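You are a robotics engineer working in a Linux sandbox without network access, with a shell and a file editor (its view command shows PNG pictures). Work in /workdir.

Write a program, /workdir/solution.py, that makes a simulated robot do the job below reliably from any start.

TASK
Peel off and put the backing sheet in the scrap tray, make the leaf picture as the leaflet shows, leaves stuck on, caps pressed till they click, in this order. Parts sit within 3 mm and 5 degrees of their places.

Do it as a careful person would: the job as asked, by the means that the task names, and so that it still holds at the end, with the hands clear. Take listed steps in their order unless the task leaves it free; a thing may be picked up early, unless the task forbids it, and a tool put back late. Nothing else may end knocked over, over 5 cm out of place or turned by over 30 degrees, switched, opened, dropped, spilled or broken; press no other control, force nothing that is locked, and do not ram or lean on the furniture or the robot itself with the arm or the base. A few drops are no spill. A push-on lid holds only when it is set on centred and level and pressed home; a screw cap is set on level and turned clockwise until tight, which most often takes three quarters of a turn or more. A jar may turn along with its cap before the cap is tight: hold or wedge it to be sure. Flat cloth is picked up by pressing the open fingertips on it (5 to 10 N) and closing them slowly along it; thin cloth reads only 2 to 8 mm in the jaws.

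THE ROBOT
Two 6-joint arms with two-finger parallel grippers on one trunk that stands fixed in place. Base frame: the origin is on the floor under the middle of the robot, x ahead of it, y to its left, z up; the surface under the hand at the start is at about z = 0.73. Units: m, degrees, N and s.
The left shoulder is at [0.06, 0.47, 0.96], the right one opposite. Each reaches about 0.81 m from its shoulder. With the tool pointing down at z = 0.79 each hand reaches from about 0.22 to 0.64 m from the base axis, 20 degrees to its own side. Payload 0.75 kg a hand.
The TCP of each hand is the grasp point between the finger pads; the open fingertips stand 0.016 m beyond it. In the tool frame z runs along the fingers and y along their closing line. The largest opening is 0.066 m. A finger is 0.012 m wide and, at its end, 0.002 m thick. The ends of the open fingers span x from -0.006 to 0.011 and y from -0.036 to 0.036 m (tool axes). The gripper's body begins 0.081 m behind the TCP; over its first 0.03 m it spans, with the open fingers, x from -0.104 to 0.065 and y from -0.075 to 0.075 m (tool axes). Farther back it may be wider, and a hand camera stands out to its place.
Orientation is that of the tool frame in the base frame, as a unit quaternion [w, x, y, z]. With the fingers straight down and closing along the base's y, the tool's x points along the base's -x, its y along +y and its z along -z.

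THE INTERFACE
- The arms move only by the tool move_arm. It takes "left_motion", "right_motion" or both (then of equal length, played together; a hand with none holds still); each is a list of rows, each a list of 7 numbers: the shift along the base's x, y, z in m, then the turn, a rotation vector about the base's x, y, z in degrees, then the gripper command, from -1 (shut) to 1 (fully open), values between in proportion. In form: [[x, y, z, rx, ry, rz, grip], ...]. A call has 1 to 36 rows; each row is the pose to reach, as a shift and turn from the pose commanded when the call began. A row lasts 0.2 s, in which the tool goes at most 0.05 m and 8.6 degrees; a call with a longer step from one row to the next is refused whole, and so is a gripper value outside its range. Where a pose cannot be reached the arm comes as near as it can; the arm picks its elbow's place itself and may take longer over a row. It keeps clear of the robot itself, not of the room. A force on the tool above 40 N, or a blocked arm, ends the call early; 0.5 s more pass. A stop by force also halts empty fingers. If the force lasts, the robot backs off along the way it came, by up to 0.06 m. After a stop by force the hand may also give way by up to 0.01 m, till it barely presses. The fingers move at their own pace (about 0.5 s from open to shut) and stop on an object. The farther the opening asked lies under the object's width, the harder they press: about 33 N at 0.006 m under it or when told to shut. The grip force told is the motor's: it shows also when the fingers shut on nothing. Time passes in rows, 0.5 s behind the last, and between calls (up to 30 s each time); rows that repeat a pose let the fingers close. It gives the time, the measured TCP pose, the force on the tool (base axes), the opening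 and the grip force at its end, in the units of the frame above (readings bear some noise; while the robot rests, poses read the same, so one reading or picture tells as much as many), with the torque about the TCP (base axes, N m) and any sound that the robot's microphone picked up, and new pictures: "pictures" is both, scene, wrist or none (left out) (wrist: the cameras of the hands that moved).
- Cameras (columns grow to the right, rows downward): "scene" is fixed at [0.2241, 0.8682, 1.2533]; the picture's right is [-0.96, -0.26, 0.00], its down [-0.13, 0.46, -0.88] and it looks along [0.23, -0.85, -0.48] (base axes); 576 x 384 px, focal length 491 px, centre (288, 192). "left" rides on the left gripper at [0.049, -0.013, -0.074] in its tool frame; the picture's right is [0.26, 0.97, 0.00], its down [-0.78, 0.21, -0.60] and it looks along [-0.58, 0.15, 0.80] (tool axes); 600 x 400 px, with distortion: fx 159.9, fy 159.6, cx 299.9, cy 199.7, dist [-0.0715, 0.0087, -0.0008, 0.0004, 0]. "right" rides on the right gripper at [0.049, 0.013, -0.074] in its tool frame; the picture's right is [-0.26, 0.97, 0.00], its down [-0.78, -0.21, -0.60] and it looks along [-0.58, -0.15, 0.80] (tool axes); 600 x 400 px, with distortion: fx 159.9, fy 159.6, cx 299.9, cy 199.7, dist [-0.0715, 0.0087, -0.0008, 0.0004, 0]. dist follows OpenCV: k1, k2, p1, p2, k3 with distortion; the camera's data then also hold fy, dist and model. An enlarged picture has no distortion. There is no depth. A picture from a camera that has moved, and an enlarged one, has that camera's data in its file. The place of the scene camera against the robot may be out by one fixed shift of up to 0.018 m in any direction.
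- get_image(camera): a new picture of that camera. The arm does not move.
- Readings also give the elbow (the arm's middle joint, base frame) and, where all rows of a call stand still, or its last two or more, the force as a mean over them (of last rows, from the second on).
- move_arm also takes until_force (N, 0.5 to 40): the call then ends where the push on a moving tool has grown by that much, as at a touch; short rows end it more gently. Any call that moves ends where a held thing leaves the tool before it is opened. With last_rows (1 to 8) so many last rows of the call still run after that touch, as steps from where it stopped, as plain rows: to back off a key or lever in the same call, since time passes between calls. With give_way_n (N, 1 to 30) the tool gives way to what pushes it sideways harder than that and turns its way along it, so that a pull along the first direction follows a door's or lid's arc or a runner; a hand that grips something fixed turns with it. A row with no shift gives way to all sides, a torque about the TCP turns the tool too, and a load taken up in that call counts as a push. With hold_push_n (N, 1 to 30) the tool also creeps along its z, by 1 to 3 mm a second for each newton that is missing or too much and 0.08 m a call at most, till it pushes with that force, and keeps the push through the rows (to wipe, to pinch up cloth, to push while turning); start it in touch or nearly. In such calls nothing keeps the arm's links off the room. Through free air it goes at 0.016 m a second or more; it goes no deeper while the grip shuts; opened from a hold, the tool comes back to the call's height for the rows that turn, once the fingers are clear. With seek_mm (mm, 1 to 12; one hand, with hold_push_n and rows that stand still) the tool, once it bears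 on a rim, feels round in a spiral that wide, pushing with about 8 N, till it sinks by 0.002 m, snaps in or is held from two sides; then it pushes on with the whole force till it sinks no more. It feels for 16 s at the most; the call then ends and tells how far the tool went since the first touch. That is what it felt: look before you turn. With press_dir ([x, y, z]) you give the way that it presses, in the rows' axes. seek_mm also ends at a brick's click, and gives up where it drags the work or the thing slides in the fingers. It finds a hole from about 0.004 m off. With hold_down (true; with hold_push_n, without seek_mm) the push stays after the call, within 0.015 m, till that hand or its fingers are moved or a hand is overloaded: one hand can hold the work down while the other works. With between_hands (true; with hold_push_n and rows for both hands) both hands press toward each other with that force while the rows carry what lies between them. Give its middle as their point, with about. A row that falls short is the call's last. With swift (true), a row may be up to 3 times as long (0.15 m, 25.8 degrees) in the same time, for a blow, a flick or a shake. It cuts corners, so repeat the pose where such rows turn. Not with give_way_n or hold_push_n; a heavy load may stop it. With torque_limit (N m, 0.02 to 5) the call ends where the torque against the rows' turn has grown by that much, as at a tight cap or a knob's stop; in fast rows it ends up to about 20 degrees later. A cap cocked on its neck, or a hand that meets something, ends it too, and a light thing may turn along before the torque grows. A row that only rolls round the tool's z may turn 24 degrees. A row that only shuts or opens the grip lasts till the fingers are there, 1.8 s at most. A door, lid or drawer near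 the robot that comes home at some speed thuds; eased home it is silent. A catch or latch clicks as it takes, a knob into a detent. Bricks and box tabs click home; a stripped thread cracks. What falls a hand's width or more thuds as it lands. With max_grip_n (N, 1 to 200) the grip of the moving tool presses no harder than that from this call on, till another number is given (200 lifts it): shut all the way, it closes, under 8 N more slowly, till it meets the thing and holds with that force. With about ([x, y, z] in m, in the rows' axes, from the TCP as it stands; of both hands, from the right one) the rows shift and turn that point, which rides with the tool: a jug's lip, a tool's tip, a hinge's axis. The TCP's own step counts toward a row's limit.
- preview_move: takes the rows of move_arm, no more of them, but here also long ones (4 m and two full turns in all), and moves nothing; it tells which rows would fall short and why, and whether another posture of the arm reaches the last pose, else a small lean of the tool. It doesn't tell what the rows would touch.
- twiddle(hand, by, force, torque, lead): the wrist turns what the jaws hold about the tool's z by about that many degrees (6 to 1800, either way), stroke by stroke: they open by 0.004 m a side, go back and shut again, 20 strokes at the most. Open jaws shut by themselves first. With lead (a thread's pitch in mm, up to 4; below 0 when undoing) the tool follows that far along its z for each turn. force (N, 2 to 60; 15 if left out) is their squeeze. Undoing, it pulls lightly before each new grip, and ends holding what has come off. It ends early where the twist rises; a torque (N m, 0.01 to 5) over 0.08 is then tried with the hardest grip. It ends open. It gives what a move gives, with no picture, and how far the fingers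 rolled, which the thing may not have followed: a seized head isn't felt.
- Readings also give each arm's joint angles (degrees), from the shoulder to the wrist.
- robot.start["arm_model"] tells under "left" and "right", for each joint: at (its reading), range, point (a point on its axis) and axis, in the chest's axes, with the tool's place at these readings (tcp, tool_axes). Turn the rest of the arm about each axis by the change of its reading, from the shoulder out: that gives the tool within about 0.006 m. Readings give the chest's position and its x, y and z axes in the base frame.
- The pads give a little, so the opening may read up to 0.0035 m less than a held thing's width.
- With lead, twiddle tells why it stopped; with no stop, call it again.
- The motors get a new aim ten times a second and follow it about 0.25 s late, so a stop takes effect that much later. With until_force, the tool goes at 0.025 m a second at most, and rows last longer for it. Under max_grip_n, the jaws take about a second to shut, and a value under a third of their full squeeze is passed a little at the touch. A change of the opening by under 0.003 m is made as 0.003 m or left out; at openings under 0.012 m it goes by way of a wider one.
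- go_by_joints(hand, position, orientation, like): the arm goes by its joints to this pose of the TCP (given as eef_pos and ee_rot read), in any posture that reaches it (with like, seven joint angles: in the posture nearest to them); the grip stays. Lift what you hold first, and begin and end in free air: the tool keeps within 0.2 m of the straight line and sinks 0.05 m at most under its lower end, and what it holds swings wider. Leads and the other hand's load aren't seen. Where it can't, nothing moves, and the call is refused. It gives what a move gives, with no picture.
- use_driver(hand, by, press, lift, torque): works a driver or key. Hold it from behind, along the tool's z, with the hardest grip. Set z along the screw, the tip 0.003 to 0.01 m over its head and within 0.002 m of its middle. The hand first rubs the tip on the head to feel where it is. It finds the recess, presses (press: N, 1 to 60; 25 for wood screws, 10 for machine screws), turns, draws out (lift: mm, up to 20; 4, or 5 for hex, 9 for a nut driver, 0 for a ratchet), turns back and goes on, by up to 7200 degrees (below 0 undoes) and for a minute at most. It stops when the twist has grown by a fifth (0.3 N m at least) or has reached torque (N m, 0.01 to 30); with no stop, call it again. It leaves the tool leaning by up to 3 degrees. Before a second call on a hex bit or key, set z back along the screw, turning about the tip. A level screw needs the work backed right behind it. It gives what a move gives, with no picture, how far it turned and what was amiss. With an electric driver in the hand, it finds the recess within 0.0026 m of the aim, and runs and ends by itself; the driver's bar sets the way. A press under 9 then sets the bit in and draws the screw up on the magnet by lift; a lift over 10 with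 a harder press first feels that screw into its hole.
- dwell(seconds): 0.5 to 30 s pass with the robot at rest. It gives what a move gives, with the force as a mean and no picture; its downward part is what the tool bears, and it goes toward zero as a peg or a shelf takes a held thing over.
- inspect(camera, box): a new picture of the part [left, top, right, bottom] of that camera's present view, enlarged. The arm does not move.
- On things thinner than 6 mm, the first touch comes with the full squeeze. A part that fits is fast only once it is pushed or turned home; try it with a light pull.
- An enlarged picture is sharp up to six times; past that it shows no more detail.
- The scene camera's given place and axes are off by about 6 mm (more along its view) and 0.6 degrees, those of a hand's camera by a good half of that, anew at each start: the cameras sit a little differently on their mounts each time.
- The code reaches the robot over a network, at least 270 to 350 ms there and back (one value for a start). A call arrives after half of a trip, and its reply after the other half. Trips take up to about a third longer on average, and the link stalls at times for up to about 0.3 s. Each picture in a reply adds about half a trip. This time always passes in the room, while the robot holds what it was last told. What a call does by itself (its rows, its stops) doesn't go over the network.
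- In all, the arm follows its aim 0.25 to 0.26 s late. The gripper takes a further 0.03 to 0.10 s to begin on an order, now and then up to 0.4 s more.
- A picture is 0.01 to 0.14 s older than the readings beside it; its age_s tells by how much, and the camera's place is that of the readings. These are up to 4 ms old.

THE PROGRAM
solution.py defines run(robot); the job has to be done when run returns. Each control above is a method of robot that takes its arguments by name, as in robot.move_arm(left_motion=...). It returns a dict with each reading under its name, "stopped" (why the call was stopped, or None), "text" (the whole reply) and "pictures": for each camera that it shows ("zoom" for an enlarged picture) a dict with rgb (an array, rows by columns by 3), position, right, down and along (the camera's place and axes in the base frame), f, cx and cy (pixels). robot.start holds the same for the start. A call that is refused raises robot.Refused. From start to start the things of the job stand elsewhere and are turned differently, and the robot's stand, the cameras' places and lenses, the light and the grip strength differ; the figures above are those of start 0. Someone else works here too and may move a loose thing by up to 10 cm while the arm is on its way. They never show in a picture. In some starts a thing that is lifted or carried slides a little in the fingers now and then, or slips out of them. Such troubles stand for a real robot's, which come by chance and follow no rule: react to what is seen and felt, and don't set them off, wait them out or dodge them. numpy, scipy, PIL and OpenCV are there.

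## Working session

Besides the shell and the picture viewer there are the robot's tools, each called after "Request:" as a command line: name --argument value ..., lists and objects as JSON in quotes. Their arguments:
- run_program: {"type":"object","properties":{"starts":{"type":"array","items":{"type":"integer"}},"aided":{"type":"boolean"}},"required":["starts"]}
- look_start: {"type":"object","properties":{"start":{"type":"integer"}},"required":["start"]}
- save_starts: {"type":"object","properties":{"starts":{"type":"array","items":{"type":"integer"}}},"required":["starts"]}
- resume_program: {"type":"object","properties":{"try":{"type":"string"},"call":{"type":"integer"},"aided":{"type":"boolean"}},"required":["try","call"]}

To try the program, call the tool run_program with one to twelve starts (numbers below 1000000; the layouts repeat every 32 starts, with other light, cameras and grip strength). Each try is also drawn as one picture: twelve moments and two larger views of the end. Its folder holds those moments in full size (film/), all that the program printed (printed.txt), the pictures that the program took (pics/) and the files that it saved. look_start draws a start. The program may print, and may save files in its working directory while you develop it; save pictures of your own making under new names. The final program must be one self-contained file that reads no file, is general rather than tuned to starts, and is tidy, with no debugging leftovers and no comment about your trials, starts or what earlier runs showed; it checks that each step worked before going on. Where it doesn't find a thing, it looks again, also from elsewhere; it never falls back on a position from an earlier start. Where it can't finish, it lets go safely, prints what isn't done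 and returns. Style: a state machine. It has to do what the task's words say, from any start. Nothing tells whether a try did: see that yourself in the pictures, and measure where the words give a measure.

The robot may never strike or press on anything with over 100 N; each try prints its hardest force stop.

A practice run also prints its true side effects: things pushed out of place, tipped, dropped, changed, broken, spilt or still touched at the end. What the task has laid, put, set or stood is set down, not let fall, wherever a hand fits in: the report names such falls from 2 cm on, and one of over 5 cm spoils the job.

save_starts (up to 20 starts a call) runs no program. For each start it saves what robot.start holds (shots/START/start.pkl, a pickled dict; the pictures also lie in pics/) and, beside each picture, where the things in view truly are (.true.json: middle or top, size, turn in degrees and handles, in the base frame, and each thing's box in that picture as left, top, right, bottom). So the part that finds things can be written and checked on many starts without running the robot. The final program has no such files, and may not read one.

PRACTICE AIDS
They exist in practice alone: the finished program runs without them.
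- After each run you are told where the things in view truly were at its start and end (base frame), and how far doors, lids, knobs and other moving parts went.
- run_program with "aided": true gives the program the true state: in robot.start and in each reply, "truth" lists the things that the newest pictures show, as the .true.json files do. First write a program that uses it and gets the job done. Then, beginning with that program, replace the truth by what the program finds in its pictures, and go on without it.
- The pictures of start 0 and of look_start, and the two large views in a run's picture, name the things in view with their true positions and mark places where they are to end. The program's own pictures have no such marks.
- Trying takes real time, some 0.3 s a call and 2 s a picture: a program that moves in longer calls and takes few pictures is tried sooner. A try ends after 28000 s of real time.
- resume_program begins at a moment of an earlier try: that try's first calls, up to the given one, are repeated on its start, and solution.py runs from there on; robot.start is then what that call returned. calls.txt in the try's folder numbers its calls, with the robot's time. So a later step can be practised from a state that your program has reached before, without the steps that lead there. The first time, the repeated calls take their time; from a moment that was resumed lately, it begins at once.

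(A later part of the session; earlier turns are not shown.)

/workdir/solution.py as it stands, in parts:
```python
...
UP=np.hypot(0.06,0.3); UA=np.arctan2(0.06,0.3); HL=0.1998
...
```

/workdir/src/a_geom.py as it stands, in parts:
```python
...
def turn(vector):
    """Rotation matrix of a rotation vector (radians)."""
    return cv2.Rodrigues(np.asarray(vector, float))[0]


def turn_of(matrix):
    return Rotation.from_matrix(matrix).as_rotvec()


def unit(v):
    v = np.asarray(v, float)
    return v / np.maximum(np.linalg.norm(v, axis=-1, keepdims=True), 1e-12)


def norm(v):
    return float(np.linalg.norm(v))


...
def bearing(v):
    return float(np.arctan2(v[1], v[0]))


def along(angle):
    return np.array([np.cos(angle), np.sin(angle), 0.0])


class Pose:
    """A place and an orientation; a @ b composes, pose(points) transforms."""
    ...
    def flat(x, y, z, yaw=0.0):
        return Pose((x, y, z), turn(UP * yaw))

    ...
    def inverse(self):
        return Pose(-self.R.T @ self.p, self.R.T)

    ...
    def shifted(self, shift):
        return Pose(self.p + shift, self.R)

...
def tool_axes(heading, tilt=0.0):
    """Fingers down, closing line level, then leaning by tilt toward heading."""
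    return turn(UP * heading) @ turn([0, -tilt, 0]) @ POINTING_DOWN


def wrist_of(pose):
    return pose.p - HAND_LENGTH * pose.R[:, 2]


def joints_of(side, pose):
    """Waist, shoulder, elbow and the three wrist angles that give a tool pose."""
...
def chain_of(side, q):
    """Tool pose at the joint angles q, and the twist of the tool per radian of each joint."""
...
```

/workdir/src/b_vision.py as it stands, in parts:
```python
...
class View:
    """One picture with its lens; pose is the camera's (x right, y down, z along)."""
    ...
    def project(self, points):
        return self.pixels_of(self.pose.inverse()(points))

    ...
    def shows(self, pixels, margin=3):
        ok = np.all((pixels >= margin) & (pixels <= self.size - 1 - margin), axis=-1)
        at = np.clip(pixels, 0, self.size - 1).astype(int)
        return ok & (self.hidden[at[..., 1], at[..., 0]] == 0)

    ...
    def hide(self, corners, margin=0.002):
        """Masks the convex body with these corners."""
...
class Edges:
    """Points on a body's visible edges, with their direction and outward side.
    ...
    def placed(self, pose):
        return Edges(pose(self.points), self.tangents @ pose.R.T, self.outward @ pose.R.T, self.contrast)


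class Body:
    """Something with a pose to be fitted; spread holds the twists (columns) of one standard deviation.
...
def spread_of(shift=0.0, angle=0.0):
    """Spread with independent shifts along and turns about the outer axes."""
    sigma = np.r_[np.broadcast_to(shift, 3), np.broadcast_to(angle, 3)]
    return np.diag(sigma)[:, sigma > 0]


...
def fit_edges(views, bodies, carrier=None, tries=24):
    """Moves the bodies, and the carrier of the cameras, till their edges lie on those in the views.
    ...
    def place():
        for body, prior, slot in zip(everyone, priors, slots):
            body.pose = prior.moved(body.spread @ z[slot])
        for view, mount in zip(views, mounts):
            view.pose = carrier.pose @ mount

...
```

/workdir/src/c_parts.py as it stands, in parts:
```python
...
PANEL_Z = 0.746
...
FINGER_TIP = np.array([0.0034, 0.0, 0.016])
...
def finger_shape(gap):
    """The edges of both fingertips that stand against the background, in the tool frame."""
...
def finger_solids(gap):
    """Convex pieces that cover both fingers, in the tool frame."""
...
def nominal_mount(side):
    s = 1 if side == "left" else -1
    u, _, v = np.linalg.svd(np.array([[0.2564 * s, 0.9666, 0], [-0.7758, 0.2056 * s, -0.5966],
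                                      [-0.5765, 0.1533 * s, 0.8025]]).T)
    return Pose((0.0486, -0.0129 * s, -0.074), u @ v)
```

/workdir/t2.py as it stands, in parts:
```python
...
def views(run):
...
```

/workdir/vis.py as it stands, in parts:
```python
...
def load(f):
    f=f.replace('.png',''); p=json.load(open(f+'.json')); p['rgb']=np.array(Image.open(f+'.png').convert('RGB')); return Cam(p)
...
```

```bash
cd /workdir; python - <<'E'
import pickle,numpy as np
s=pickle.load(open('shots/1/start.pkl','rb'))
print(s.keys())
for j in s['arm_model']['left']['joints'] if isinstance(s['arm_model']['left'],dict) and 'joints' in s['arm_model']['left'] else [s['arm_model']['left']]: print(j)
log=pickle.load(open('runs/010_start1/log.pkl','rb'))
for i in (0,1,6): print({k:(v if k!='pictures' else {a:{c:d for c,d in b.items() if c!='rgb'} for a,b in v.items()}) for k,v in log[i][1].items() if k!='truth'})
E
grep -c . runs/010_start1/out.txt; grep -v settle runs/010_start1/out.txt | cut -c1-230 | head -14
```

```text
dict_keys(['stopped', 'text', 'time_s', 'left_eef_pos', 'left_ee_rot', 'left_contact_force', 'left_ft_torque', 'left_finger_gap', 'left_grasp_force', 'left_joint angles', 'left_elbow', 'right_eef_pos', 'right_ee_rot', 'right_contact_force', 'right_ft_torque', 'right_finger_gap', 'right_grasp_force', 'right_joint angles', 'right_elbow', 'chest position', 'chest axes', 'pictures', 'arm_model'])
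{'at': [51.0, 11.52, 0.0, 80.17, 0.16, 89.27, 50.82], 'range': [[-175.0, 175.0], [-104.0, 70.0], [0.0, 0.0], [2.0, 178.0], [-175.0, 175.0], [-105.0, 126.0], [-175.0, 175.0]], 'point': [[0.06, 0.47, -0.048], [0.06, 0.47, 0.0], [0.06, 0.47, 0.0], [0.1344, 0.3781, 0.2821], [0.2602, 0.2227, 0.2761], [0.3231, 0.145, 0.2732], [0.3218, 0.1462, 0.1684]], 'axis': [[0.0, 0.0, -1.0], [0.7772, 0.6293, 0.0], [0.0, 0.0, 0.0], [0.7772, 0.6293, 0.0], [-0.629, 0.7768, 0.0296], [0.7771, 0.6293, -0.0028], [0.0128, -0.0114, 0.9999]], 'slides': [False, False, False, False, False, False, False], 'tcp': [0.3206, 0.1473, 0.0735], 'tool_axes': [[-0.9999, 0.0023, 0.0121], [0.0025, 0.9999, 0.0113], [-0.012, 0.0114, -0.9999]]}
{'stopped': None, 'text': '3.14 times; it has an f, cx and cy of its own', '3.14 times; it has an f, cx and cy of its own': '', 'pictures': {'zoom': {'position': array([ 0.3293, -0.188 ,  0.9415]), 'right': array([0.2616, 0.9651, 0.0132]), 'down': array([ 0.7718, -0.2173,  0.5976]), 'along': array([ 0.5796, -0.1462, -0.8017]), 'f': 502.4, 'cx': 299.9, 'cy': 330.1, 'age_s': 0.089}}}
{'stopped': None, 'text': 'taken', 'taken': '', 'pictures': {'right': {'position': array([0.4254, 0.0059, 0.9191]), 'right': array([ 0.8633,  0.5046, -0.0052]), 'down': array([ 0.4042, -0.6853,  0.6059]), 'along': array([ 0.3023, -0.5252, -0.7955]), 'f': 159.9, 'cx': 299.9, 'cy': 199.7, 'fy': 159.6, 'dist': array([-0.0715,  0.0087, -0.0008,  0.0004,  0.    ]), 'model': 'radial', 'age_s': 0.112}}}
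{'stopped': None, 'text': "time_s: 26.9\nleft_eef_pos: [0.2975, 0.5498, 1.0064]\nleft_ee_rot: [0.002, -0.172, 0.985, -0.005]\nleft_contact_force: [-1.7, -0.5, -0.1]\nleft_mean force: [-1.87, -0.72, -0.12]\nleft_ft_torque: [0.0, 0.03, 0.0]\nleft_finger_gap: 0.066\nleft_grasp_force: 0.0\nleft_joint angles: [-19.0, -19.6, 0.0, 120.4, 0.6, 79.1, 0.6]\nleft_elbow: [0.0179, 0.455, 1.2629]\nright_eef_pos: [0.458, -0.0374, 0.7794]\nright_ee_rot: [-0.04, 0.389, 0.92, 0.001]\nright_contact_force: [-16.0, -17.3, 1.8]\nright_mean force: [-16.56, -16.75, 1.96]\nright_ft_torque: [0.14, -0.27, 0.0]\nright_finger_gap: 0.0\nright_grasp_force: 31.3\nright_joint angles: [45.9, 65.5, 0.0, 34.4, 4.4, 81.7, 91.0]\nright_elbow: [0.2667, -0.2561, 1.03]\nright joints allow a turn about the tool's z of: [80.0, -260.0]\nchest position: [-0.0001, -0.0001, 0.96]\nchest axes: [[1.0, 0.0, 0.0], [0.0, 1.0, 0.0], [0.0, 0.0, 1.0]]", 'time_s': 26.9, 'left_eef_pos': [0.2975, 0.5498, 1.0064], 'left_ee_rot': [0.002, -0.172, 0.985, -0.005], 'left_contact_force': [-1.7, -0.5, -0.1], 'left_mean force': [-1.87, -0.72, -0.12], 'left_ft_torque': [0.0, 0.03, 0.0], 'left_finger_gap': 0.066, 'left_grasp_force': 0.0, 'left_joint angles': [-19.0, -19.6, 0.0, 120.4, 0.6, 79.1, 0.6], 'left_elbow': [0.0179, 0.455, 1.2629], 'right_eef_pos': [0.458, -0.0374, 0.7794], 'right_ee_rot': [-0.04, 0.389, 0.92, 0.001], 'right_contact_force': [-16.0, -17.3, 1.8], 'right_mean force': [-16.56, -16.75, 1.96], 'right_ft_torque': [0.14, -0.27, 0.0], 'right_finger_gap': 0.0, 'right_grasp_force': 31.3, 'right_joint angles': [45.9, 65.5, 0.0, 34.4, 4.4, 81.7, 91.0], 'right_elbow': [0.2667, -0.2561, 1.03], "right joints allow a turn about the tool's z of": [80.0, -260.0], 'chest position': [-0.0001, -0.0001, 0.96], 'chest axes': [[1.0, 0.0,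 0.0], [0.0, 1.0, 0.0], [0.0, 0.0, 1.0]], 'pictures': {'scene': {'position': array([0.0833, 0.7772, 1.3631]), 'right': array([-0.8789, -0.477 ,  0.    ]), 'down': array([-0.2935,  0.5408, -0.7883]), 'along': array([ 0.376 , -0.6929, -0.6153]), 'f': 494.7, 'cx': 288.0, 'cy': 192.0, 'age_s': 0.096}}}
66
 left t 3.0 pos [0.2951 0.5492 1.0055] err [-4.9 -0.8  5.5] rerr [-0.5 -0.1 -0.2] F [-4.4, -1.4, -1.4] gap 0.066 0.1 q [-19.0, -19.8, 0.0, 120.8, 0.5, 79.2, 0.7]  
 right t 5.2 pos [ 0.3788 -0.2007  0.868 ] err [-1.2 -0.7  8. ] rerr [ 0.7 -0.3 -0.5] F [0.9, 0.4, 3.1] gap 0.066 0.0 q [40.0, 19.9, 0.0, 101.1, 0.4, 58.4, 40.1]  
mount right [-0.7 -3.6  2.7  0.8 -0.6  1.1] 39.06083351284555 52 0.23718308265259813
 right t 8.1 pos [ 0.4508 -0.0393  0.845 ] err [-3.4 -5.5 -1. ] rerr [-0.7 -0.1  0.3] F [-13.3, -14.8, 0.6] gap 0.033 0.0 q [48.0, 57.3, 0.0, 38.0, -0.5, 85.2, 92.7]  
fix right [ 1.1  3.6 -2.1] [-2.  -3.8 -0.3] corr [ 1.1  3.6 -2.1] 137 236 0.27
 right t 10.6 pos [ 0.449  -0.0387  0.8115] err [-4.1 -1.3  3.4] rerr [-0.6 -0.5 -0.1] F [-2.0, -2.8, 2.0] gap 0.033 0.1 q [46.8, 59.6, 0.0, 39.9, 3.4, 81.7, 91.0]  
fix right [-1.5 -0.4 -2.2] [-0.1  0.3  0.5] corr [-0.4  3.2 -4.3] 106 193 0.29
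 right t 12.1 pos [ 0.4533 -0.0416  0.7817] err [-3.7 -2.2  5.4] rerr [ 0.  -0.7 -0.2] F [3.2, 2.9, 3.1] gap 0.033 0.1 q [46.2, 61.3, 0.0, 42.3, 3.6, 77.0, 90.7]  
fix right [-1.1 -2.6 -2.6] [ 0.1 -0.6  0.2] corr [-1.5  0.6 -7. ] 73 131 0.23
shut right t 26.9 pos [ 0.458  -0.0374  0.7794] err [-4.3 -4.2 -0.8] rerr [-0.8 -0.5 -0.1] F [-16.0, -17.3, 1.8] gap 0.0 31.3 q [45.9, 65.5, 0.0, 34.4, 4.4, 81.7, 91.0]  
[('backing', [0.51, 0.02, 0.773], -90.0, 9), ('foil pa', [0.511, 0.021, 0.751], -91.0, 0)]
peel right t 28.1 pos [ 0.4583 -0.0377  0.7806] err [-4.  -4.5 -2.6] rerr [-0.8 -0.3 -0.1] F [-16.0, -16.0, 0.6] gap 0.0 31.3 q [45.9, 65.5, 0.0, 34.2, 4.4, 82.0, 91.0]  
[('backing', [0.51, 0.02, 0.774], -90.0, 9), ('foil pa', [0.511, 0.021, 0.751], -91.0, 0)]
peel right t 29.4 pos [ 0.4578 -0.0382  0.7808] err [-4.5 -5.  -5.4] rerr [-0.9 -0.3 -0.1] F [-10.2, -10.4, -0.5] gap 0.0 31.2 q [45.9, 65.5, 0.0, 34.1, 4.4, 82.3, 91.0]  
```

```bash
cd /workdir; python - <<'E'
import pickle,numpy as np,textwrap
can=pickle.load(open('/tmp/can.pkl','rb'))
A=[0,1,3,4,5,6,8,10,12,13,15,16,17,19,20,21,22,23,24,26,27,28,29,30,33,34,35,36,38,39,41,42,43,44,46,48,50,51,52,53,54,56,58,60,62]
B=[0,1,2,3,4,5,7,9,10,11,13,15,17,19,20,21,22,23,25,26,27,29,31,33,34,36,37,38,40,42,43,45,46,47,48,50,52,53,54,56,57,58,60,61,62,64,65,66,67]
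for n,I in (('red',A),('green',B)):
    print(textwrap.fill(' '.join('(%g,_%g),'%(x+0,y+0) for x,y in can[n][I]),116,initial_indent='    ',subsequent_indent='    ').replace('_',' '))
E
```

```text
    (-21.4, -17.8), (-22.4, -14.5), (-23.7, -9.6), (-22.2, -7), (-21, -1.8), (-21.7, 0), (-25.8, 1.6), (-17.8, 5.4),
    (-18, 6.8), (-20, 7.1), (-27.8, 5.6), (-28, 6.6), (-25.2, 8.2), (-15.8, 8.8), (-14.8, 9), (-15, 17.6),
    (-8.2, 19.2), (-0.4, 24), (4.8, 25), (5.6, 21.9), (6.4, 21.4), (12.6, 21.6), (19.2, 23), (18.2, 20),
    (27.7, 14.2), (28, 13.6), (23.5, 10.3), (22, 6.4), (14.8, 4.2), (14.1, 3.2), (19.7, -0.4), (22.2, -2.6),
    (22.3, -5.7), (24, -9.2), (23.8, -13.4), (12.2, -15), (4.9, -12), (4.3, -13.1), (3.4, -21.4), (1.9, -25),
    (-6.2, -22.4), (-8.8, -23.2), (-13.1, -14), (-17, -16.2), (-20, -18.2),
    (10.2, -27.7), (2.4, -27), (-0.6, -27.8), (-2.9, -23.1), (-7.4, -19), (-8.2, -20), (-9.7, -26), (-13.2, -13.8),
    (-20.9, -15.2), (-24.4, -14.8), (-26, -13), (-19.6, -12.8), (-15, -11.2), (-19.4, -10.4), (-25, -8.5),
    (-24.8, -7.3), (-22, -6), (-21.6, -4), (-26.4, 3.2), (-25.8, 6.7), (-26.1, 12.5), (-23.7, 11.4), (-18.8, 10.6),
    (-15.8, 20.5), (-13.6, 20.1), (-5.4, 27.9), (-3.5, 23.8), (-0.8, 20.7), (-1.2, 12.3), (3.1, 16), (7.6, 19.5),
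    (16.6, 18.5), (17.6, 14.3), (16.9, 11.6), (17.3, 7.7), (11, 0.8), (11.2, -0.6), (14.7, -0.3), (19.6, -1.2),
    (23, -4.8), (25.8, -5.4), (26.4, -6.8), (21.2, -12.6), (18.9, -14), (18.9, -15.4), (20.7, -17.8), (10.4, -18.4),
    (8.1, -19.5), (8.2, -21.6),
```

```bash
cd /workdir; cat >> src/c_parts.py <<'E'
LEAF_THICK = 0.006
LEAF_STAND_Z = 0.747
NARROW_LEAF = MM * np.array([
    (-21.4, -17.8), (-22.4, -14.5), (-23.7, -9.6), (-22.2, -7), (-21, -1.8), (-21.7, 0), (-25.8, 1.6), (-17.8, 5.4),
    (-18, 6.8), (-20, 7.1), (-27.8, 5.6), (-28, 6.6), (-25.2, 8.2), (-19.7, 9.4), (-14.8, 9), (-15, 17.6),
    (-8.2, 19.2), (-0.4, 24), (4.8, 25), (5.6, 21.9), (6.4, 21.4), (12.6, 21.6), (19.2, 23), (18.2, 20),
    (23.8, 15.6), (28, 13.6), (23.5, 10.3), (22, 6.4), (14.8, 4.2), (14.1, 3.2), (19.7, -0.4), (22.2, -2.6),
    (22.3, -5.7), (24, -9.2), (23.8, -13.4), (12.2, -15), (4.9, -12), (4.3, -13.1), (3.4, -21.4), (1.9, -25),
    (-6.2, -22.4), (-8.8, -23.2), (-13.1, -14), (-17, -16.2), (-20, -18.2)])
BROAD_LEAF = MM * np.array([
    (10.2, -27.7), (2.4, -27), (-0.6, -27.8), (-2.9, -23.1), (-7.4, -19), (-8.2, -20), (-9.7, -26), (-13.2, -13.8),
    (-20.9, -15.2), (-24.4, -14.8), (-26, -13), (-19.6, -12.8), (-15, -11.2), (-19.4, -10.4), (-25, -8.5),
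    (-24.8, -7.3), (-22, -6), (-21.6, -4), (-26.4, 3.2), (-25.8, 6.7), (-26.1, 12.5), (-23.7, 11.4), (-18.8, 10.6),
    (-15.8, 20.5), (-13.6, 20.1), (-5.4, 27.9), (-3.5, 23.8), (-0.8, 20.7), (-1.2, 12.3), (3.1, 16), (7.6, 19.5),
    (10.5, 17.8), (16.6, 18.5), (17.6, 14.3), (16.9, 11.6), (17.3, 7.7), (11, 0.8), (11.2, -0.6), (14.7, -0.3),
    (19.6, -1.2), (23, -4.8), (25.8, -5.4), (26.4, -6.8), (21.2, -12.6), (18.9, -14), (18.9, -15.4), (20.7, -17.8),
    (10.4, -18.4), (8.1, -19.5), (8.2, -21.6)])

# The leaflet's picture, in its order: colour, outline, window of the frame, turn.
DESIGN = (("red", NARROW_LEAF, (1, 1), 25 * DEG),
          ("green", BROAD_LEAF, (1, -1), -25 * DEG),
          ("orange", BROAD_LEAF[::-1] * [1, -1], (-1, 1), 40 * DEG),
          ("purple", NARROW_LEAF[::-1] * [1, -1], (-1, -1), -35 * DEG))


def polygon_edges(corners, contrast, step=0.0018):
    """Edges along a clockwise polygon at z = 0."""
    pieces = []
    corners = np.c_[corners, np.zeros(len(corners))]
    for start, end in zip(corners, np.roll(corners, -1, 0)):
        count = int(norm(end - start) / step)
        shares = (np.arange(count)[:, None] + 0.5) / max(count, 1)
        pieces.append(Edges(start + (end - start) * shares, unit(end - start), np.cross(UP, unit(end - start)), contrast))
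    return sum(pieces[1:], pieces[0])
E
cat > src/d_hand.py <<'E'
# ---------------------------------------------------------------- the hands

OPENING = 0.066
OFFSET_SIGMA = np.array([1.2, 1.2, 1.8, 3.0, 2.0, 2.5]) * DEG
PLAY_SIGMA = np.array([0.08, 0.2, 0.2, 0.25, 0.3, 0.4]) * DEG
SHIFT_SIGMA = np.array([0.005, 0.005, 0.002])
FRICTION_BAND = np.array([0.35, 1.4, 0.55, 0.5, 0.5, 0.8]) * DEG
JOINT_GRAIN = np.array([0.03, 0.04, 0.04, 0.1, 0.07, 0.15]) * DEG
FINGER_BOX = [210, 100, 390, 220]


class Link:
    """The robot and its newest readings."""

    def __init__(self, robot):
        self.robot = robot
        self.readings = dict(robot.start)

    def call(self, control, **arguments):
        reply = getattr(self.robot, control)(**arguments)
        self.readings.update(reply)
        return reply


def heading_of(pose):
    return bearing(np.cross(pose.R[:, 1], UP))


def between(start, end, share):
    """A pose on the way from start to end; the hand never turns through facing the robot."""
    a, b = heading_of(start), heading_of(end)
    first, last = turn(-UP * a) @ start.R, turn(-UP * b) @ end.R
    rest = turn(share * turn_of(last @ first.T)) @ first
    return Pose(start.p + share * (end.p - start.p), turn(UP * (a + share * (b - a))) @ rest)


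class Hand:
    """One arm with its gripper and camera.

    The joints' readings are off by a fixed part and by play; both are estimated from pictures, so that
    pose is where the tool truly is. Friction makes each joint trail its aim; lag holds by how much, for
    either direction, and is learnt from the readings."""

    def __init__(self, link, side):
        self.link, self.side = link, side
        self.mount = Body(nominal_mount(side), spread_of(0.003, 0.004))
        self.error = np.zeros(15)
        self.covariance = np.diag(np.r_[OFFSET_SIGMA, PLAY_SIGMA, SHIFT_SIGMA] ** 2)
        self.joints = joints_of(side, self._read_pose())
        self.aim = self.joints.copy()
        self.lag = {1: FRICTION_BAND / 2, -1: -FRICTION_BAND / 2}
        self.direction = np.zeros(6)
        self.grip = 1.0

    def reading(self, name):
        return self.link.readings[f"{self.side}_{name}"]

    def _read_pose(self):
        return Pose(self.reading("eef_pos"), Rotation.from_quat(np.roll(self.reading("ee_rot"), -1)).as_matrix())

    @property
    def gap(self):
        return self.reading("finger_gap")

    @property
    def pose(self):
        return chain_of(self.side, self.joints + self.error[:6] + self.error[6:12])[0].shifted(self.error[12:])

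    def joints_for(self, pose):
        return joints_of(self.side, pose.shifted(-self.error[12:])) - self.error[:6] - self.error[6:12]

    def _moved_to(self, joints):
        """Takes new joint readings; the further a joint went, the less is known of its play."""
        travel = np.abs(joints - self.joints)
        kept = np.exp(-travel / (3 * DEG))
        fade = np.r_[np.ones(6), kept, np.ones(3)]
        noise = np.r_[travel * 0.002 * DEG, PLAY_SIGMA ** 2 * (1 - kept ** 2), np.zeros(3)]
        self.error *= fade
        self.covariance = self.covariance * np.outer(fade, fade) + np.diag(noise)
        self.joints = joints

    def _lag(self, direction):
        return np.where(direction > 0, self.lag[1], np.where(direction < 0, self.lag[-1], self.aim - self.joints))

    def _play(self, aims, **options):
        """Runs rows that take the joints' aim through these values."""
        start = chain_of(self.side, self.aim)[0]
        twists = [chain_of(self.side, aim)[0] - start for aim in aims]
        rows = [[*map(float, t[:3]), *map(float, t[3:] / DEG), float(self.grip)] for t in twists]
        reply = self.link.call("move_arm", **{f"{self.side}_motion": rows}, **options)
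        self.aim = aims[-1]
        self._moved_to(joints_of(self.side, self._read_pose()))
        return reply

    def move(self, *goals, step=0.02):
        """Goes along straight lines through the goals."""
        path, start = [], self.pose
        for goal in goals:
            swing = abs(heading_of(goal) - heading_of(start)) + norm(goal.R[2] - start.R[2])
            count = int(max(norm(goal.p - start.p) / step, swing / (6 * DEG))) + 1
            path += [self.joints_for(between(start, goal, (k + 1) / count)) for k in range(count)]
            start = goal
        for first in range(0, len(path), 24):
            before, direction, aims = self.joints, self.direction, []
            here = before
            for joints in path[first:first + 24]:
                going = np.abs(joints - here) > JOINT_GRAIN
                direction = np.where(going, np.sign(joints - here), direction)
                here = np.where(going, joints, here)
                aims.append(np.where(here == before, self.aim, here + self._lag(direction)))
            self._play(aims)
            self._learn(before, here, direction)

    def _learn(self, before, wanted, direction):
        driven = wanted != before
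        change = np.where(driven, self.aim - self.joints - self._lag(direction), 0)
        far = np.abs(self.joints - before) > 2 * DEG
        for way in (1, -1):
            self.lag[way] = self.lag[way] + change * (far | (direction == way))
        self.direction = np.where(driven, direction, self.direction)

    def off(self, goal, point=FINGER_TIP):
        """How far a point of the tool, and its orientation, are from the goal."""
        return norm(self.pose(point) - goal(point)), norm((self.pose - goal)[3:])

    def settle(self, goal, tolerance=0.0006, tries=8):
        for _ in range(tries):
            distance, angle = self.off(goal)
            if distance < tolerance and angle < tolerance / 0.08:
                return True
            self.move(goal)
        return False

    def open_to(self, gap):
        self.grip = 2 * gap / OPENING - 1
        self._play([self.aim] * 2)

    def _view(self, picture):
        view = View(picture)
        view.pose = self.pose @ self.mount.pose @ nominal_mount(self.side).inverse() \
            @ chain_of(self.side, self.joints)[0].inverse() @ view.told
        for solid in finger_solids(self.gap):
            view.hide(self.pose(solid))
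        return view

    def picture(self):
        picture = self.link.call("get_image", camera=self.side)["pictures"][self.side]
        self._moved_to(joints_of(self.side, View(picture).told @ nominal_mount(self.side).inverse()))
        self.wide = self._view(picture)
        return self.wide

    def zoom(self, points):
        """An enlarged picture that shows the points; it follows a plain picture from the same place."""
        pixels = self.wide.project(points)
        low, high = pixels.min(0), pixels.max(0)
        half = np.clip(np.max((high - low) / self.wide.size) * 0.5, 1 / 12, 0.5) * self.wide.size
        middle = np.clip((low + high) / 2, half, self.wide.size - half)
        box = [int(v) for v in np.r_[middle - half, middle + half]]
        return self._view(self.link.call("inspect", camera=self.side, box=box)["pictures"]["zoom"])

    def calibrate(self):
        """Finds how the camera sits on the hand, from where it sees the fingertips."""
        view = View(self.link.call("inspect", camera=self.side, box=FINGER_BOX)["pictures"]["zoom"])
        view.pose = self.mount.pose @ Pose(R=self.wide.told.R.T @ view.told.R)
        mount, fingers = Body(self.mount.pose, self.mount.spread), Body(Pose(), None, finger_shape(self.gap))
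        fit_edges([view], [fingers], mount)
        if fingers.match > 0.6:
            self.mount = mount
        return fingers.match > 0.6

    def fit(self, views, bodies):
        """Fits the bodies and this hand's own pose to its views."""
        jacobian = chain_of(self.side, self.joints)[1]
        root = np.linalg.cholesky(self.covariance)
        carrier = Body(self.pose, np.hstack([jacobian, jacobian, np.eye(6, 3)]) @ root)
        step, covariance = fit_edges(views, bodies, carrier)
        self.error += root @ step
        self.covariance = root @ covariance @ root.T + np.diag(np.r_[np.zeros(6), (0.25 * PLAY_SIGMA) ** 2, np.zeros(3)])
E
cat > dbg.py <<'E'


# ======== dev helpers
import pickle, time
np.set_printoptions(precision=2, suppress=True, linewidth=220)
def pr(*a): print(*a, file=open('out.txt', 'a'))
def tw(x): return np.r_[x[:3] * 1e3, x[3:] / DEG]
def tru(r, *names):
    T = r.get('truth') or []
    if isinstance(T, dict): T = T.get('things', T)
    return [(t['name'][:7], t['centre'], t['yaw'], t['tilt']) for t in T if 'centre' in t and any(n in t['name'] for n in names)]
MOT = []
_play0 = Hand._play
def _play1(self, aims, **o):
    q0, a0 = self.joints, self.aim
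    r = _play0(self, aims, **o)
    MOT.append(dict(side=self.side, q0=q0, a0=a0, aims=np.array(aims), q=self.joints, F=np.r_[self.reading('contact_force'), self.reading('ft_torque')], t=r['time_s'], qr=self.reading('joint angles'), stop=r['stopped']))
    extra = [l for l in r['text'].split('\n') if not l.startswith(('left_', 'right_', 'chest', 'time_s', 'left joints', 'right joints'))]
    if extra or r['stopped']: pr('   REPLY', r['time_s'], extra, r['stopped'])
    return r
Hand._play = _play1
VIEWS = []
def keep(tag, view, *bodies):
    VIEWS.append((tag, dict(rgb=view.rgb, focal=view.focal, centre=view.centre, dist=view.dist, size=view.size, p=view.pose.p, R=view.pose.R, hidden=np.packbits(view.hidden)),
                  [b.shape(b.pose.inverse()(view.pose.p)).placed(b.pose).points for b in bodies]))
def dump():
    pickle.dump(MOT, open('mot.pkl', 'wb')); pickle.dump(VIEWS, open('views.pkl', 'wb'))
def true_P(robot):
    t = [t for t in robot.start['truth'] if t['name'] == 'picture work board'][0] if isinstance(robot.start['truth'], list) else [t for t in robot.start['truth']['things'] if t['name'] == 'picture work board'][0]
    return Pose.flat(t['centre'][0] + 0.06, t['centre'][1], PANEL_Z)
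E
cat > build.sh <<'E'
#!/bin/bash
cd /workdir; python - "$@" <<'P'
import sys,glob
parts=[open(f).read().strip('\n') for f in sorted(glob.glob('src/[a-y]_*.py'))+sys.argv[1:]]
open('solution.py','w').write('\n\n\n'.join(parts)+'\n')
P
python -m py_compile solution.py
E
chmod +x build.sh
cat >> lab.py <<'E'
def loadviews(run):
    out=[]
    for tag,d,pts in pickle.load(open(run+'/views.pkl','rb')):
        v=View.__new__(View); v.rgb=d['rgb']; v.colour=v.rgb.astype(np.float32); v.focal,v.centre,v.dist,v.size=d['focal'],d['centre'],d['dist'],d['size']; v.pose=Pose(d['p'],d['R'])
        v.hidden=np.unpackbits(d['hidden'])[:v.size.prod()].reshape(v.size[::-1]); v.tag=tag; v.pts=pts; out.append(v)
    return out
def drawn(v,hid=False,dots=True):
    im=v.rgb.copy()
    if hid: cv2.drawContours(im,cv2.findContours(v.hidden,cv2.RETR_LIST,cv2.CHAIN_APPROX_SIMPLE)[0],-1,(0,120,255))
    for p,col in zip(v.pts*dots,[(255,0,255),(0,255,0),(255,255,0),(0,255,255),(255,0,0)]*5):
        uv=v.project(p)
        for u in uv[v.shows(uv)]: cv2.circle(im,(int(u[0]*8+.5),int(u[1]*8+.5)),6,col,-1,cv2.LINE_AA,3)
    cv2.putText(im,str(v.tag),(4,14),0,.5,(0,0,0),3); cv2.putText(im,str(v.tag),(4,14),0,.5,(255,255,255),1)
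    return im
E
cat > exp.py <<'E'
def run(robot):
    link = Link(robot); L, R = Hand(link, 'left'), Hand(link, 'right')
    R.move(Pose((0.3, -0.45, 0.98), tool_axes(0)))
    def at(r, tilt, z, head=-40 * DEG):
        Rm = tool_axes(head, tilt * DEG)
        return Pose(SHOULDER['left'] * [1, 1, 0] + r * along(head) + UP * z - Rm @ FINGER_TIP, Rm)
    L.move(at(0.55, 20, 0.86))
    for r, t in ((0.70, 30), (0.71, 30), (0.725, 40), (0.735, 40), (0.745, 45), (0.75, 50), (0.76, 55)):
        g = at(r, t, 0.75); d = g - chain_of('left', L.aim)[0]
        rep = robot.preview_move(left_motion=[[*map(float, d[:3]), *map(float, d[3:] / DEG), 1.0]])
        pr(r, t, norm(wrist_of(g) - SHOULDER['left']), joints_of('left', g) / DEG, rep['text'])
    rng = np.random.default_rng(0)
    for k in range(8):
        r = rng.uniform(0.45, 0.68); t = np.interp(r, [0.55, 0.68], [0, 28]); head = rng.uniform(-60, -30) * DEG
        L.move(at(r, t, 0.86, head), at(r, t, 0.82, head))
        for z in (0.82, 0.81, 0.805):
            g = at(r, t, z, head); es = []
            for n in range(6):
                L.move(g); es.append(np.round(L.off(g)[0] * 1e3, 1))
                if es[-1] < 0.5: break
            pr(round(r, 2), z, *es, 'band', (L.lag[1] - L.lag[-1]) / DEG)
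        L.move(at(r, t, 0.86, head))
    dump()
E
./build.sh dbg.py exp.py
```

```text
(no output)
```

Request:
run_program --starts '[0,1]'

```text
start 0: the program ran to its end; ended at 193 s after 166 calls; force stops 0; side effects: none; picture: runs/011_start0/film.png
truly, at the start (base frame, m): backing sheet middle [0.56, 0.072, 0.761], turned -90.0 degrees; scrap tray top [0.56, -0.173, 0.743], turned -90.0 degrees; inked leaf middle [0.39, 0.117, 0.75], turned -102.0 degrees; inked leaf middle [0.39, 0.207, 0.75], turned -75.0 degrees; inked leaf middle [0.39, -0.063, 0.75], turned -82.0 degrees; inked leaf middle [0.39, 0.027, 0.75], turned -110.0 degrees; window frame middle [0.56, 0.322, 0.743], turned -88.0 degrees; corner cap middle [0.423, 0.286, 0.745], turned -113.0 degrees; corner cap middle [0.312, 0.375, 0.736], turned 9.0 degrees; corner cap middle [0.39, -0.188, 0.745], turned -23.0 degrees; corner cap middle [0.334, -0.277, 0.745], turned 160.0 degrees; picture work board middle [0.5, 0.072, 0.738], turned -90.0 degrees; foil panel middle [0.56, 0.072, 0.751], turned -90.0 degrees; scrap tray middle [0.56, -0.173, 0.749], turned -90.0 degrees
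truly, at the end (base frame, m): backing sheet middle [0.56, 0.072, 0.761], turned -90.0 degrees; scrap tray top [0.56, -0.173, 0.743], turned -90.0 degrees; inked leaf middle [0.39, 0.117, 0.75], turned -102.0 degrees; inked leaf middle [0.39, 0.207, 0.75], turned -75.0 degrees; inked leaf middle [0.39, -0.063, 0.75], turned -82.0 degrees; inked leaf middle [0.39, 0.027, 0.75], turned -110.0 degrees; window frame middle [0.56, 0.322, 0.743], turned -88.0 degrees; corner cap middle [0.423, 0.286, 0.745], turned -113.0 degrees; corner cap middle [0.312, 0.375, 0.736], turned 9.0 degrees; corner cap middle [0.39, -0.188, 0.745], turned -23.0 degrees; corner cap middle [0.334, -0.277, 0.745], turned 160.0 degrees; picture work board middle [0.5, 0.072, 0.738], turned -90.0 degrees; foil panel middle [0.56, 0.072, 0.751], turned -90.0 degrees; scrap tray middle [0.56, -0.173, 0.749], turned -90.0 degrees; leaf picture leaflet middle [0.818, 0.063, 0.863], turned -89.0 degrees

start 1: the program ran to its end; ended at 192 s after 160 calls; force stops 0; side effects: none; picture: runs/011_start1/film.png
truly, at the start (base frame, m): backing sheet middle [0.51, 0.022, 0.761], turned -90.0 degrees; scrap tray top [0.51, -0.223, 0.743], turned -90.0 degrees; inked leaf middle [0.34, 0.067, 0.75], turned -102.0 degrees; inked leaf middle [0.34, 0.157, 0.75], turned -75.0 degrees; inked leaf middle [0.34, -0.113, 0.75], turned -82.0 degrees; inked leaf middle [0.34, -0.023, 0.75], turned -110.0 degrees; window frame middle [0.51, 0.272, 0.743], turned -88.0 degrees; corner cap middle [0.296, 0.395, 0.736], turned 39.0 degrees; corner cap middle [0.282, 0.346, 0.745], turned 40.0 degrees; corner cap middle [0.282, -0.037, 0.745], turned -29.0 degrees; corner cap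 middle [0.386, -0.296, 0.745], turned 148.0 degrees; picture work board middle [0.45, 0.022, 0.738], turned -90.0 degrees; foil panel middle [0.51, 0.022, 0.751], turned -90.0 degrees; scrap tray middle [0.51, -0.223, 0.749], turned -90.0 degrees
truly, at the end (base frame, m): backing sheet middle [0.51, 0.022, 0.761], turned -90.0 degrees; scrap tray top [0.51, -0.223, 0.743], turned -90.0 degrees; inked leaf middle [0.34, 0.067, 0.75], turned -102.0 degrees; inked leaf middle [0.34, 0.157, 0.75], turned -75.0 degrees; inked leaf middle [0.34, -0.113, 0.75], turned -82.0 degrees; inked leaf middle [0.34, -0.023, 0.75], turned -110.0 degrees; window frame middle [0.51, 0.272, 0.743], turned -88.0 degrees; corner cap middle [0.296, 0.395, 0.736], turned 39.0 degrees; corner cap middle [0.282, 0.346, 0.745], turned 40.0 degrees; corner cap middle [0.282, -0.037, 0.745], turned -29.0 degrees; corner cap middle [0.386, -0.296, 0.745], turned 148.0 degrees; picture work board middle [0.45, 0.022, 0.738], turned -90.0 degrees; foil panel middle [0.51, 0.022, 0.751], turned -90.0 degrees; scrap tray middle [0.51, -0.223, 0.749], turned -90.0 degrees; leaf picture leaflet middle [0.759, -0.03, 0.863], turned -96.0 degrees
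```

```bash
cd /workdir; cut -c1-330 runs/011_start0/out.txt; tail -n 24 runs/011_start1/out.txt
```

```text
0.7 30 0.5954295948511523 [-40.    70.17  32.69  -0.    47.14   0.  ] every row is in reach
0.71 30 0.605423233905063 [-40.    78.37  16.05   0.    55.58  -0.  ] left hand would fall short: row 1 (row 1: joint 2 at its end (1 is at the shoulder); short by 0.01 m and 0.0 degrees; no clear posture reaches the last pose from here; it does with the tool turned by [-19.0, -23.0, 0.0] degrees about the base axes)
0.725 40 0.5904227496501109 [-40.    69.95  37.3   -0.    32.75  -0.  ] every row is in reach
0.735 40 0.6003972376711293 [-40.    75.07  26.82  -0.    38.11   0.  ] left hand would fall short: row 1 (row 1: joint 2 at its end (1 is at the shoulder); short by 0.011 m and 1.0 degrees; no clear posture reaches the last pose from here; it does with the tool turned by [-19.0, -23.0, 0.0] degrees about the base axes)
0.745 45 0.5973481360262605 [-40.    74.41  30.63   0.    29.96  -0.  ] left hand would fall short: row 1 (row 1: joint 2 at its end (1 is at the shoulder); short by 0.011 m and 1.0 degrees; no clear posture reaches the last pose from here)
0.75 50 0.5908783473063343 [-40.    72.69  36.92   0.    20.39  -0.  ] left hand would fall short: row 1 (row 1: joint 2 at its end (1 is at the shoulder); short by 0.008 m and 1.0 degrees; no clear posture reaches the last pose from here)
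0.76 55 0.5910956293690608 [-40.    74.22  36.73   0.    14.05   0.  ] left hand would fall short: row 1 (row 1: joint 2 at its end (1 is at the shoulder); short by 0.013 m and 2.0 degrees; no clear posture reaches the last pose from here)
0.6 0.82 5.9 5.1 3.8 4.5 3.3 4.0 band [ 0.25  1.77 -0.29  0.13  0.56  0.44]
0.6 0.81 2.8 2.1 0.9 1.0 1.9 1.7 band [0.33 1.97 0.87 0.38 0.59 0.03]
0.6 0.805 3.1 3.8 2.0 0.8 1.8 4.8 band [ 0.28  2.31  0.3   0.61 -0.05  0.51]
0.46 0.82 5.3 1.5 1.7 1.3 0.9 1.0 band [0.15 1.62 1.24 0.12 1.09 0.43]
0.46 0.81 1.0 2.9 2.9 1.3 0.9 0.9 band [0.17 1.69 0.7  0.12 0.51 0.43]
0.46 0.805 0.8 0.9 1.0 3.3 1.8 1.2 band [ 0.06  1.65  0.18  0.05  0.27 -0.05]
0.64 0.82 4.1 2.9 1.3 2.6 1.0 3.9 band [ 0.37  2.27  0.62  0.02  0.19 -0.15]
0.64 0.81 1.9 2.6 0.8 3.1 1.6 3.0 band [0.26 2.3  0.86 0.11 0.98 0.17]
0.64 0.805 2.2 2.2 2.4 0.9 3.9 3.7 band [0.33 2.19 1.5  0.09 0.45 0.24]
0.59 0.82 7.2 7.7 2.0 2.9 2.1 1.6 band [0.38 1.94 1.27 0.18 0.23 0.56]
0.59 0.81 2.2 2.6 2.8 2.5 1.1 1.7 band [0.19 2.45 0.81 0.37 0.2  0.42]
0.59 0.805 1.5 0.7 3.5 2.6 5.8 1.9 band [ 0.29  1.93  0.15  0.45 -0.26  0.18]
0.58 0.82 3.4 7.7 2.0 2.4 1.9 1.8 band [ 0.24  1.89  0.17  0.16 -0.27  0.19]
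0.58 0.81 1.3 2.0 2.6 2.5 1.8 1.3 band [0.35 1.9  0.32 0.39 0.11 0.19]
0.58 0.805 1.3 1.3 1.3 1.0 1.0 1.0 band [0.28 2.12 0.75 0.39 0.76 0.33]
0.64 0.82 6.2 2.9 3.8 3.1 2.7 2.6 band [0.4  1.99 1.51 0.12 0.88 0.37]
0.64 0.81 3.5 1.4 1.5 2.1 1.3 1.9 band [ 0.56  1.89  0.69 -0.15  0.43  0.5 ]
0.64 0.805 4.8 3.2 1.8 0.3 band [0.29 2.07 0.75 0.13 0.29 0.5 ]
0.65 0.82 2.4 1.9 4.9 1.7 3.3 1.6 band [0.28 1.91 0.67 0.41 0.21 0.41]
0.65 0.81 1.5 4.4 3.6 2.6 1.5 2.6 band [0.24 2.04 1.32 0.32 0.22 0.21]
0.65 0.805 5.1 3.3 0.7 3.6 2.1 2.1 band [0.4  1.94 0.4  0.16 0.44 0.25]
0.62 0.82 2.4 4.8 1.2 0.7 1.0 1.6 band [0.33 1.95 1.   0.28 0.54 0.32]
0.62 0.81 2.0 1.3 1.2 1.2 0.1 band [0.34 2.42 1.46 0.18 0.95 0.32]
0.62 0.805 5.3 2.7 0.6 7.6 2.0 0.9 band [ 0.32  1.79 -0.41  0.38 -0.64  0.5 ]
0.6 0.82 4.8 3.8 3.2 1.2 1.7 1.1 band [ 0.17  1.71  0.7   0.19 -0.01  0.23]
0.6 0.81 2.4 3.4 2.4 2.3 3.1 3.0 band [0.51 1.7  0.51 0.4  0.61 0.46]
0.6 0.805 0.6 1.9 3.1 3.0 1.0 0.2 band [0.39 1.71 0.77 0.41 0.24 0.29]
0.46 0.82 1.7 2.9 1.5 1.4 0.8 0.9 band [ 0.36  1.61  0.63  0.1  -0.14  0.47]
0.46 0.81 2.0 0.8 0.9 2.2 0.5 0.5 band [0.35 1.61 0.75 0.1  0.21 0.31]
0.46 0.805 0.3 band [0.35 1.66 0.73 0.1  0.23 0.31]
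0.64 0.82 6.9 3.1 5.3 2.0 1.0 2.0 band [0.44 2.29 1.61 0.52 0.41 0.4 ]
0.64 0.81 5.6 1.4 3.7 0.8 4.4 2.2 band [ 0.42  1.55 -0.18  0.08 -0.73  0.35]
0.64 0.805 3.4 4.4 1.2 4.0 2.8 1.4 band [0.27 2.45 0.95 0.08 0.62 0.12]
0.59 0.82 1.7 3.1 0.5 1.8 1.9 0.9 band [ 0.3   2.02  0.31  0.48 -0.13  0.18]
0.59 0.81 1.4 1.0 2.0 0.8 4.3 1.6 band [ 0.32  2.09  0.82  0.38 -0.04  0.08]
0.59 0.805 1.1 3.9 2.0 2.8 3.9 4.5 band [0.1  1.77 0.77 0.45 0.21 0.08]
0.58 0.82 1.5 5.1 2.2 2.1 1.2 3.9 band [ 0.41  1.92  0.96  0.3  -0.1   0.02]
0.58 0.81 4.5 1.2 3.5 2.7 1.9 4.9 band [ 0.45  1.54  0.48 -0.03 -0.13  0.15]
0.58 0.805 1.3 2.4 2.8 1.2 1.7 1.3 band [ 0.34  1.8   0.62  0.08 -0.2   0.08]
0.64 0.82 2.3 3.8 1.3 0.8 1.7 1.3 band [ 0.37  1.91 -0.19  0.08 -0.02  0.11]
0.64 0.81 5.8 3.7 2.9 3.2 4.3 1.9 band [0.37 2.06 0.27 0.15 0.2  0.19]
0.64 0.805 2.0 3.5 1.0 0.9 1.4 0.6 band [ 0.44  1.92 -0.07  0.42 -0.21  0.13]
0.65 0.82 2.2 4.2 2.1 0.8 3.2 1.9 band [0.17 1.75 0.29 0.14 0.26 0.27]
0.65 0.81 4.3 3.0 1.9 2.0 3.2 1.6 band [0.15 1.64 0.63 0.12 0.11 0.36]
0.65 0.805 0.7 0.4 band [0.18 1.54 0.93 0.17 0.4  0.33]
0.62 0.82 1.9 3.7 3.2 1.3 1.6 1.0 band [0.44 1.93 0.74 0.18 0.37 0.05]
0.62 0.81 2.1 4.2 2.5 3.6 1.4 3.8 band [ 0.38  1.67  0.41  0.14 -0.29 -0.  ]
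0.62 0.805 2.7 0.9 1.3 1.3 2.0 2.9 band [ 0.32  1.81 -0.25  0.41  0.47 -0.  ]
```

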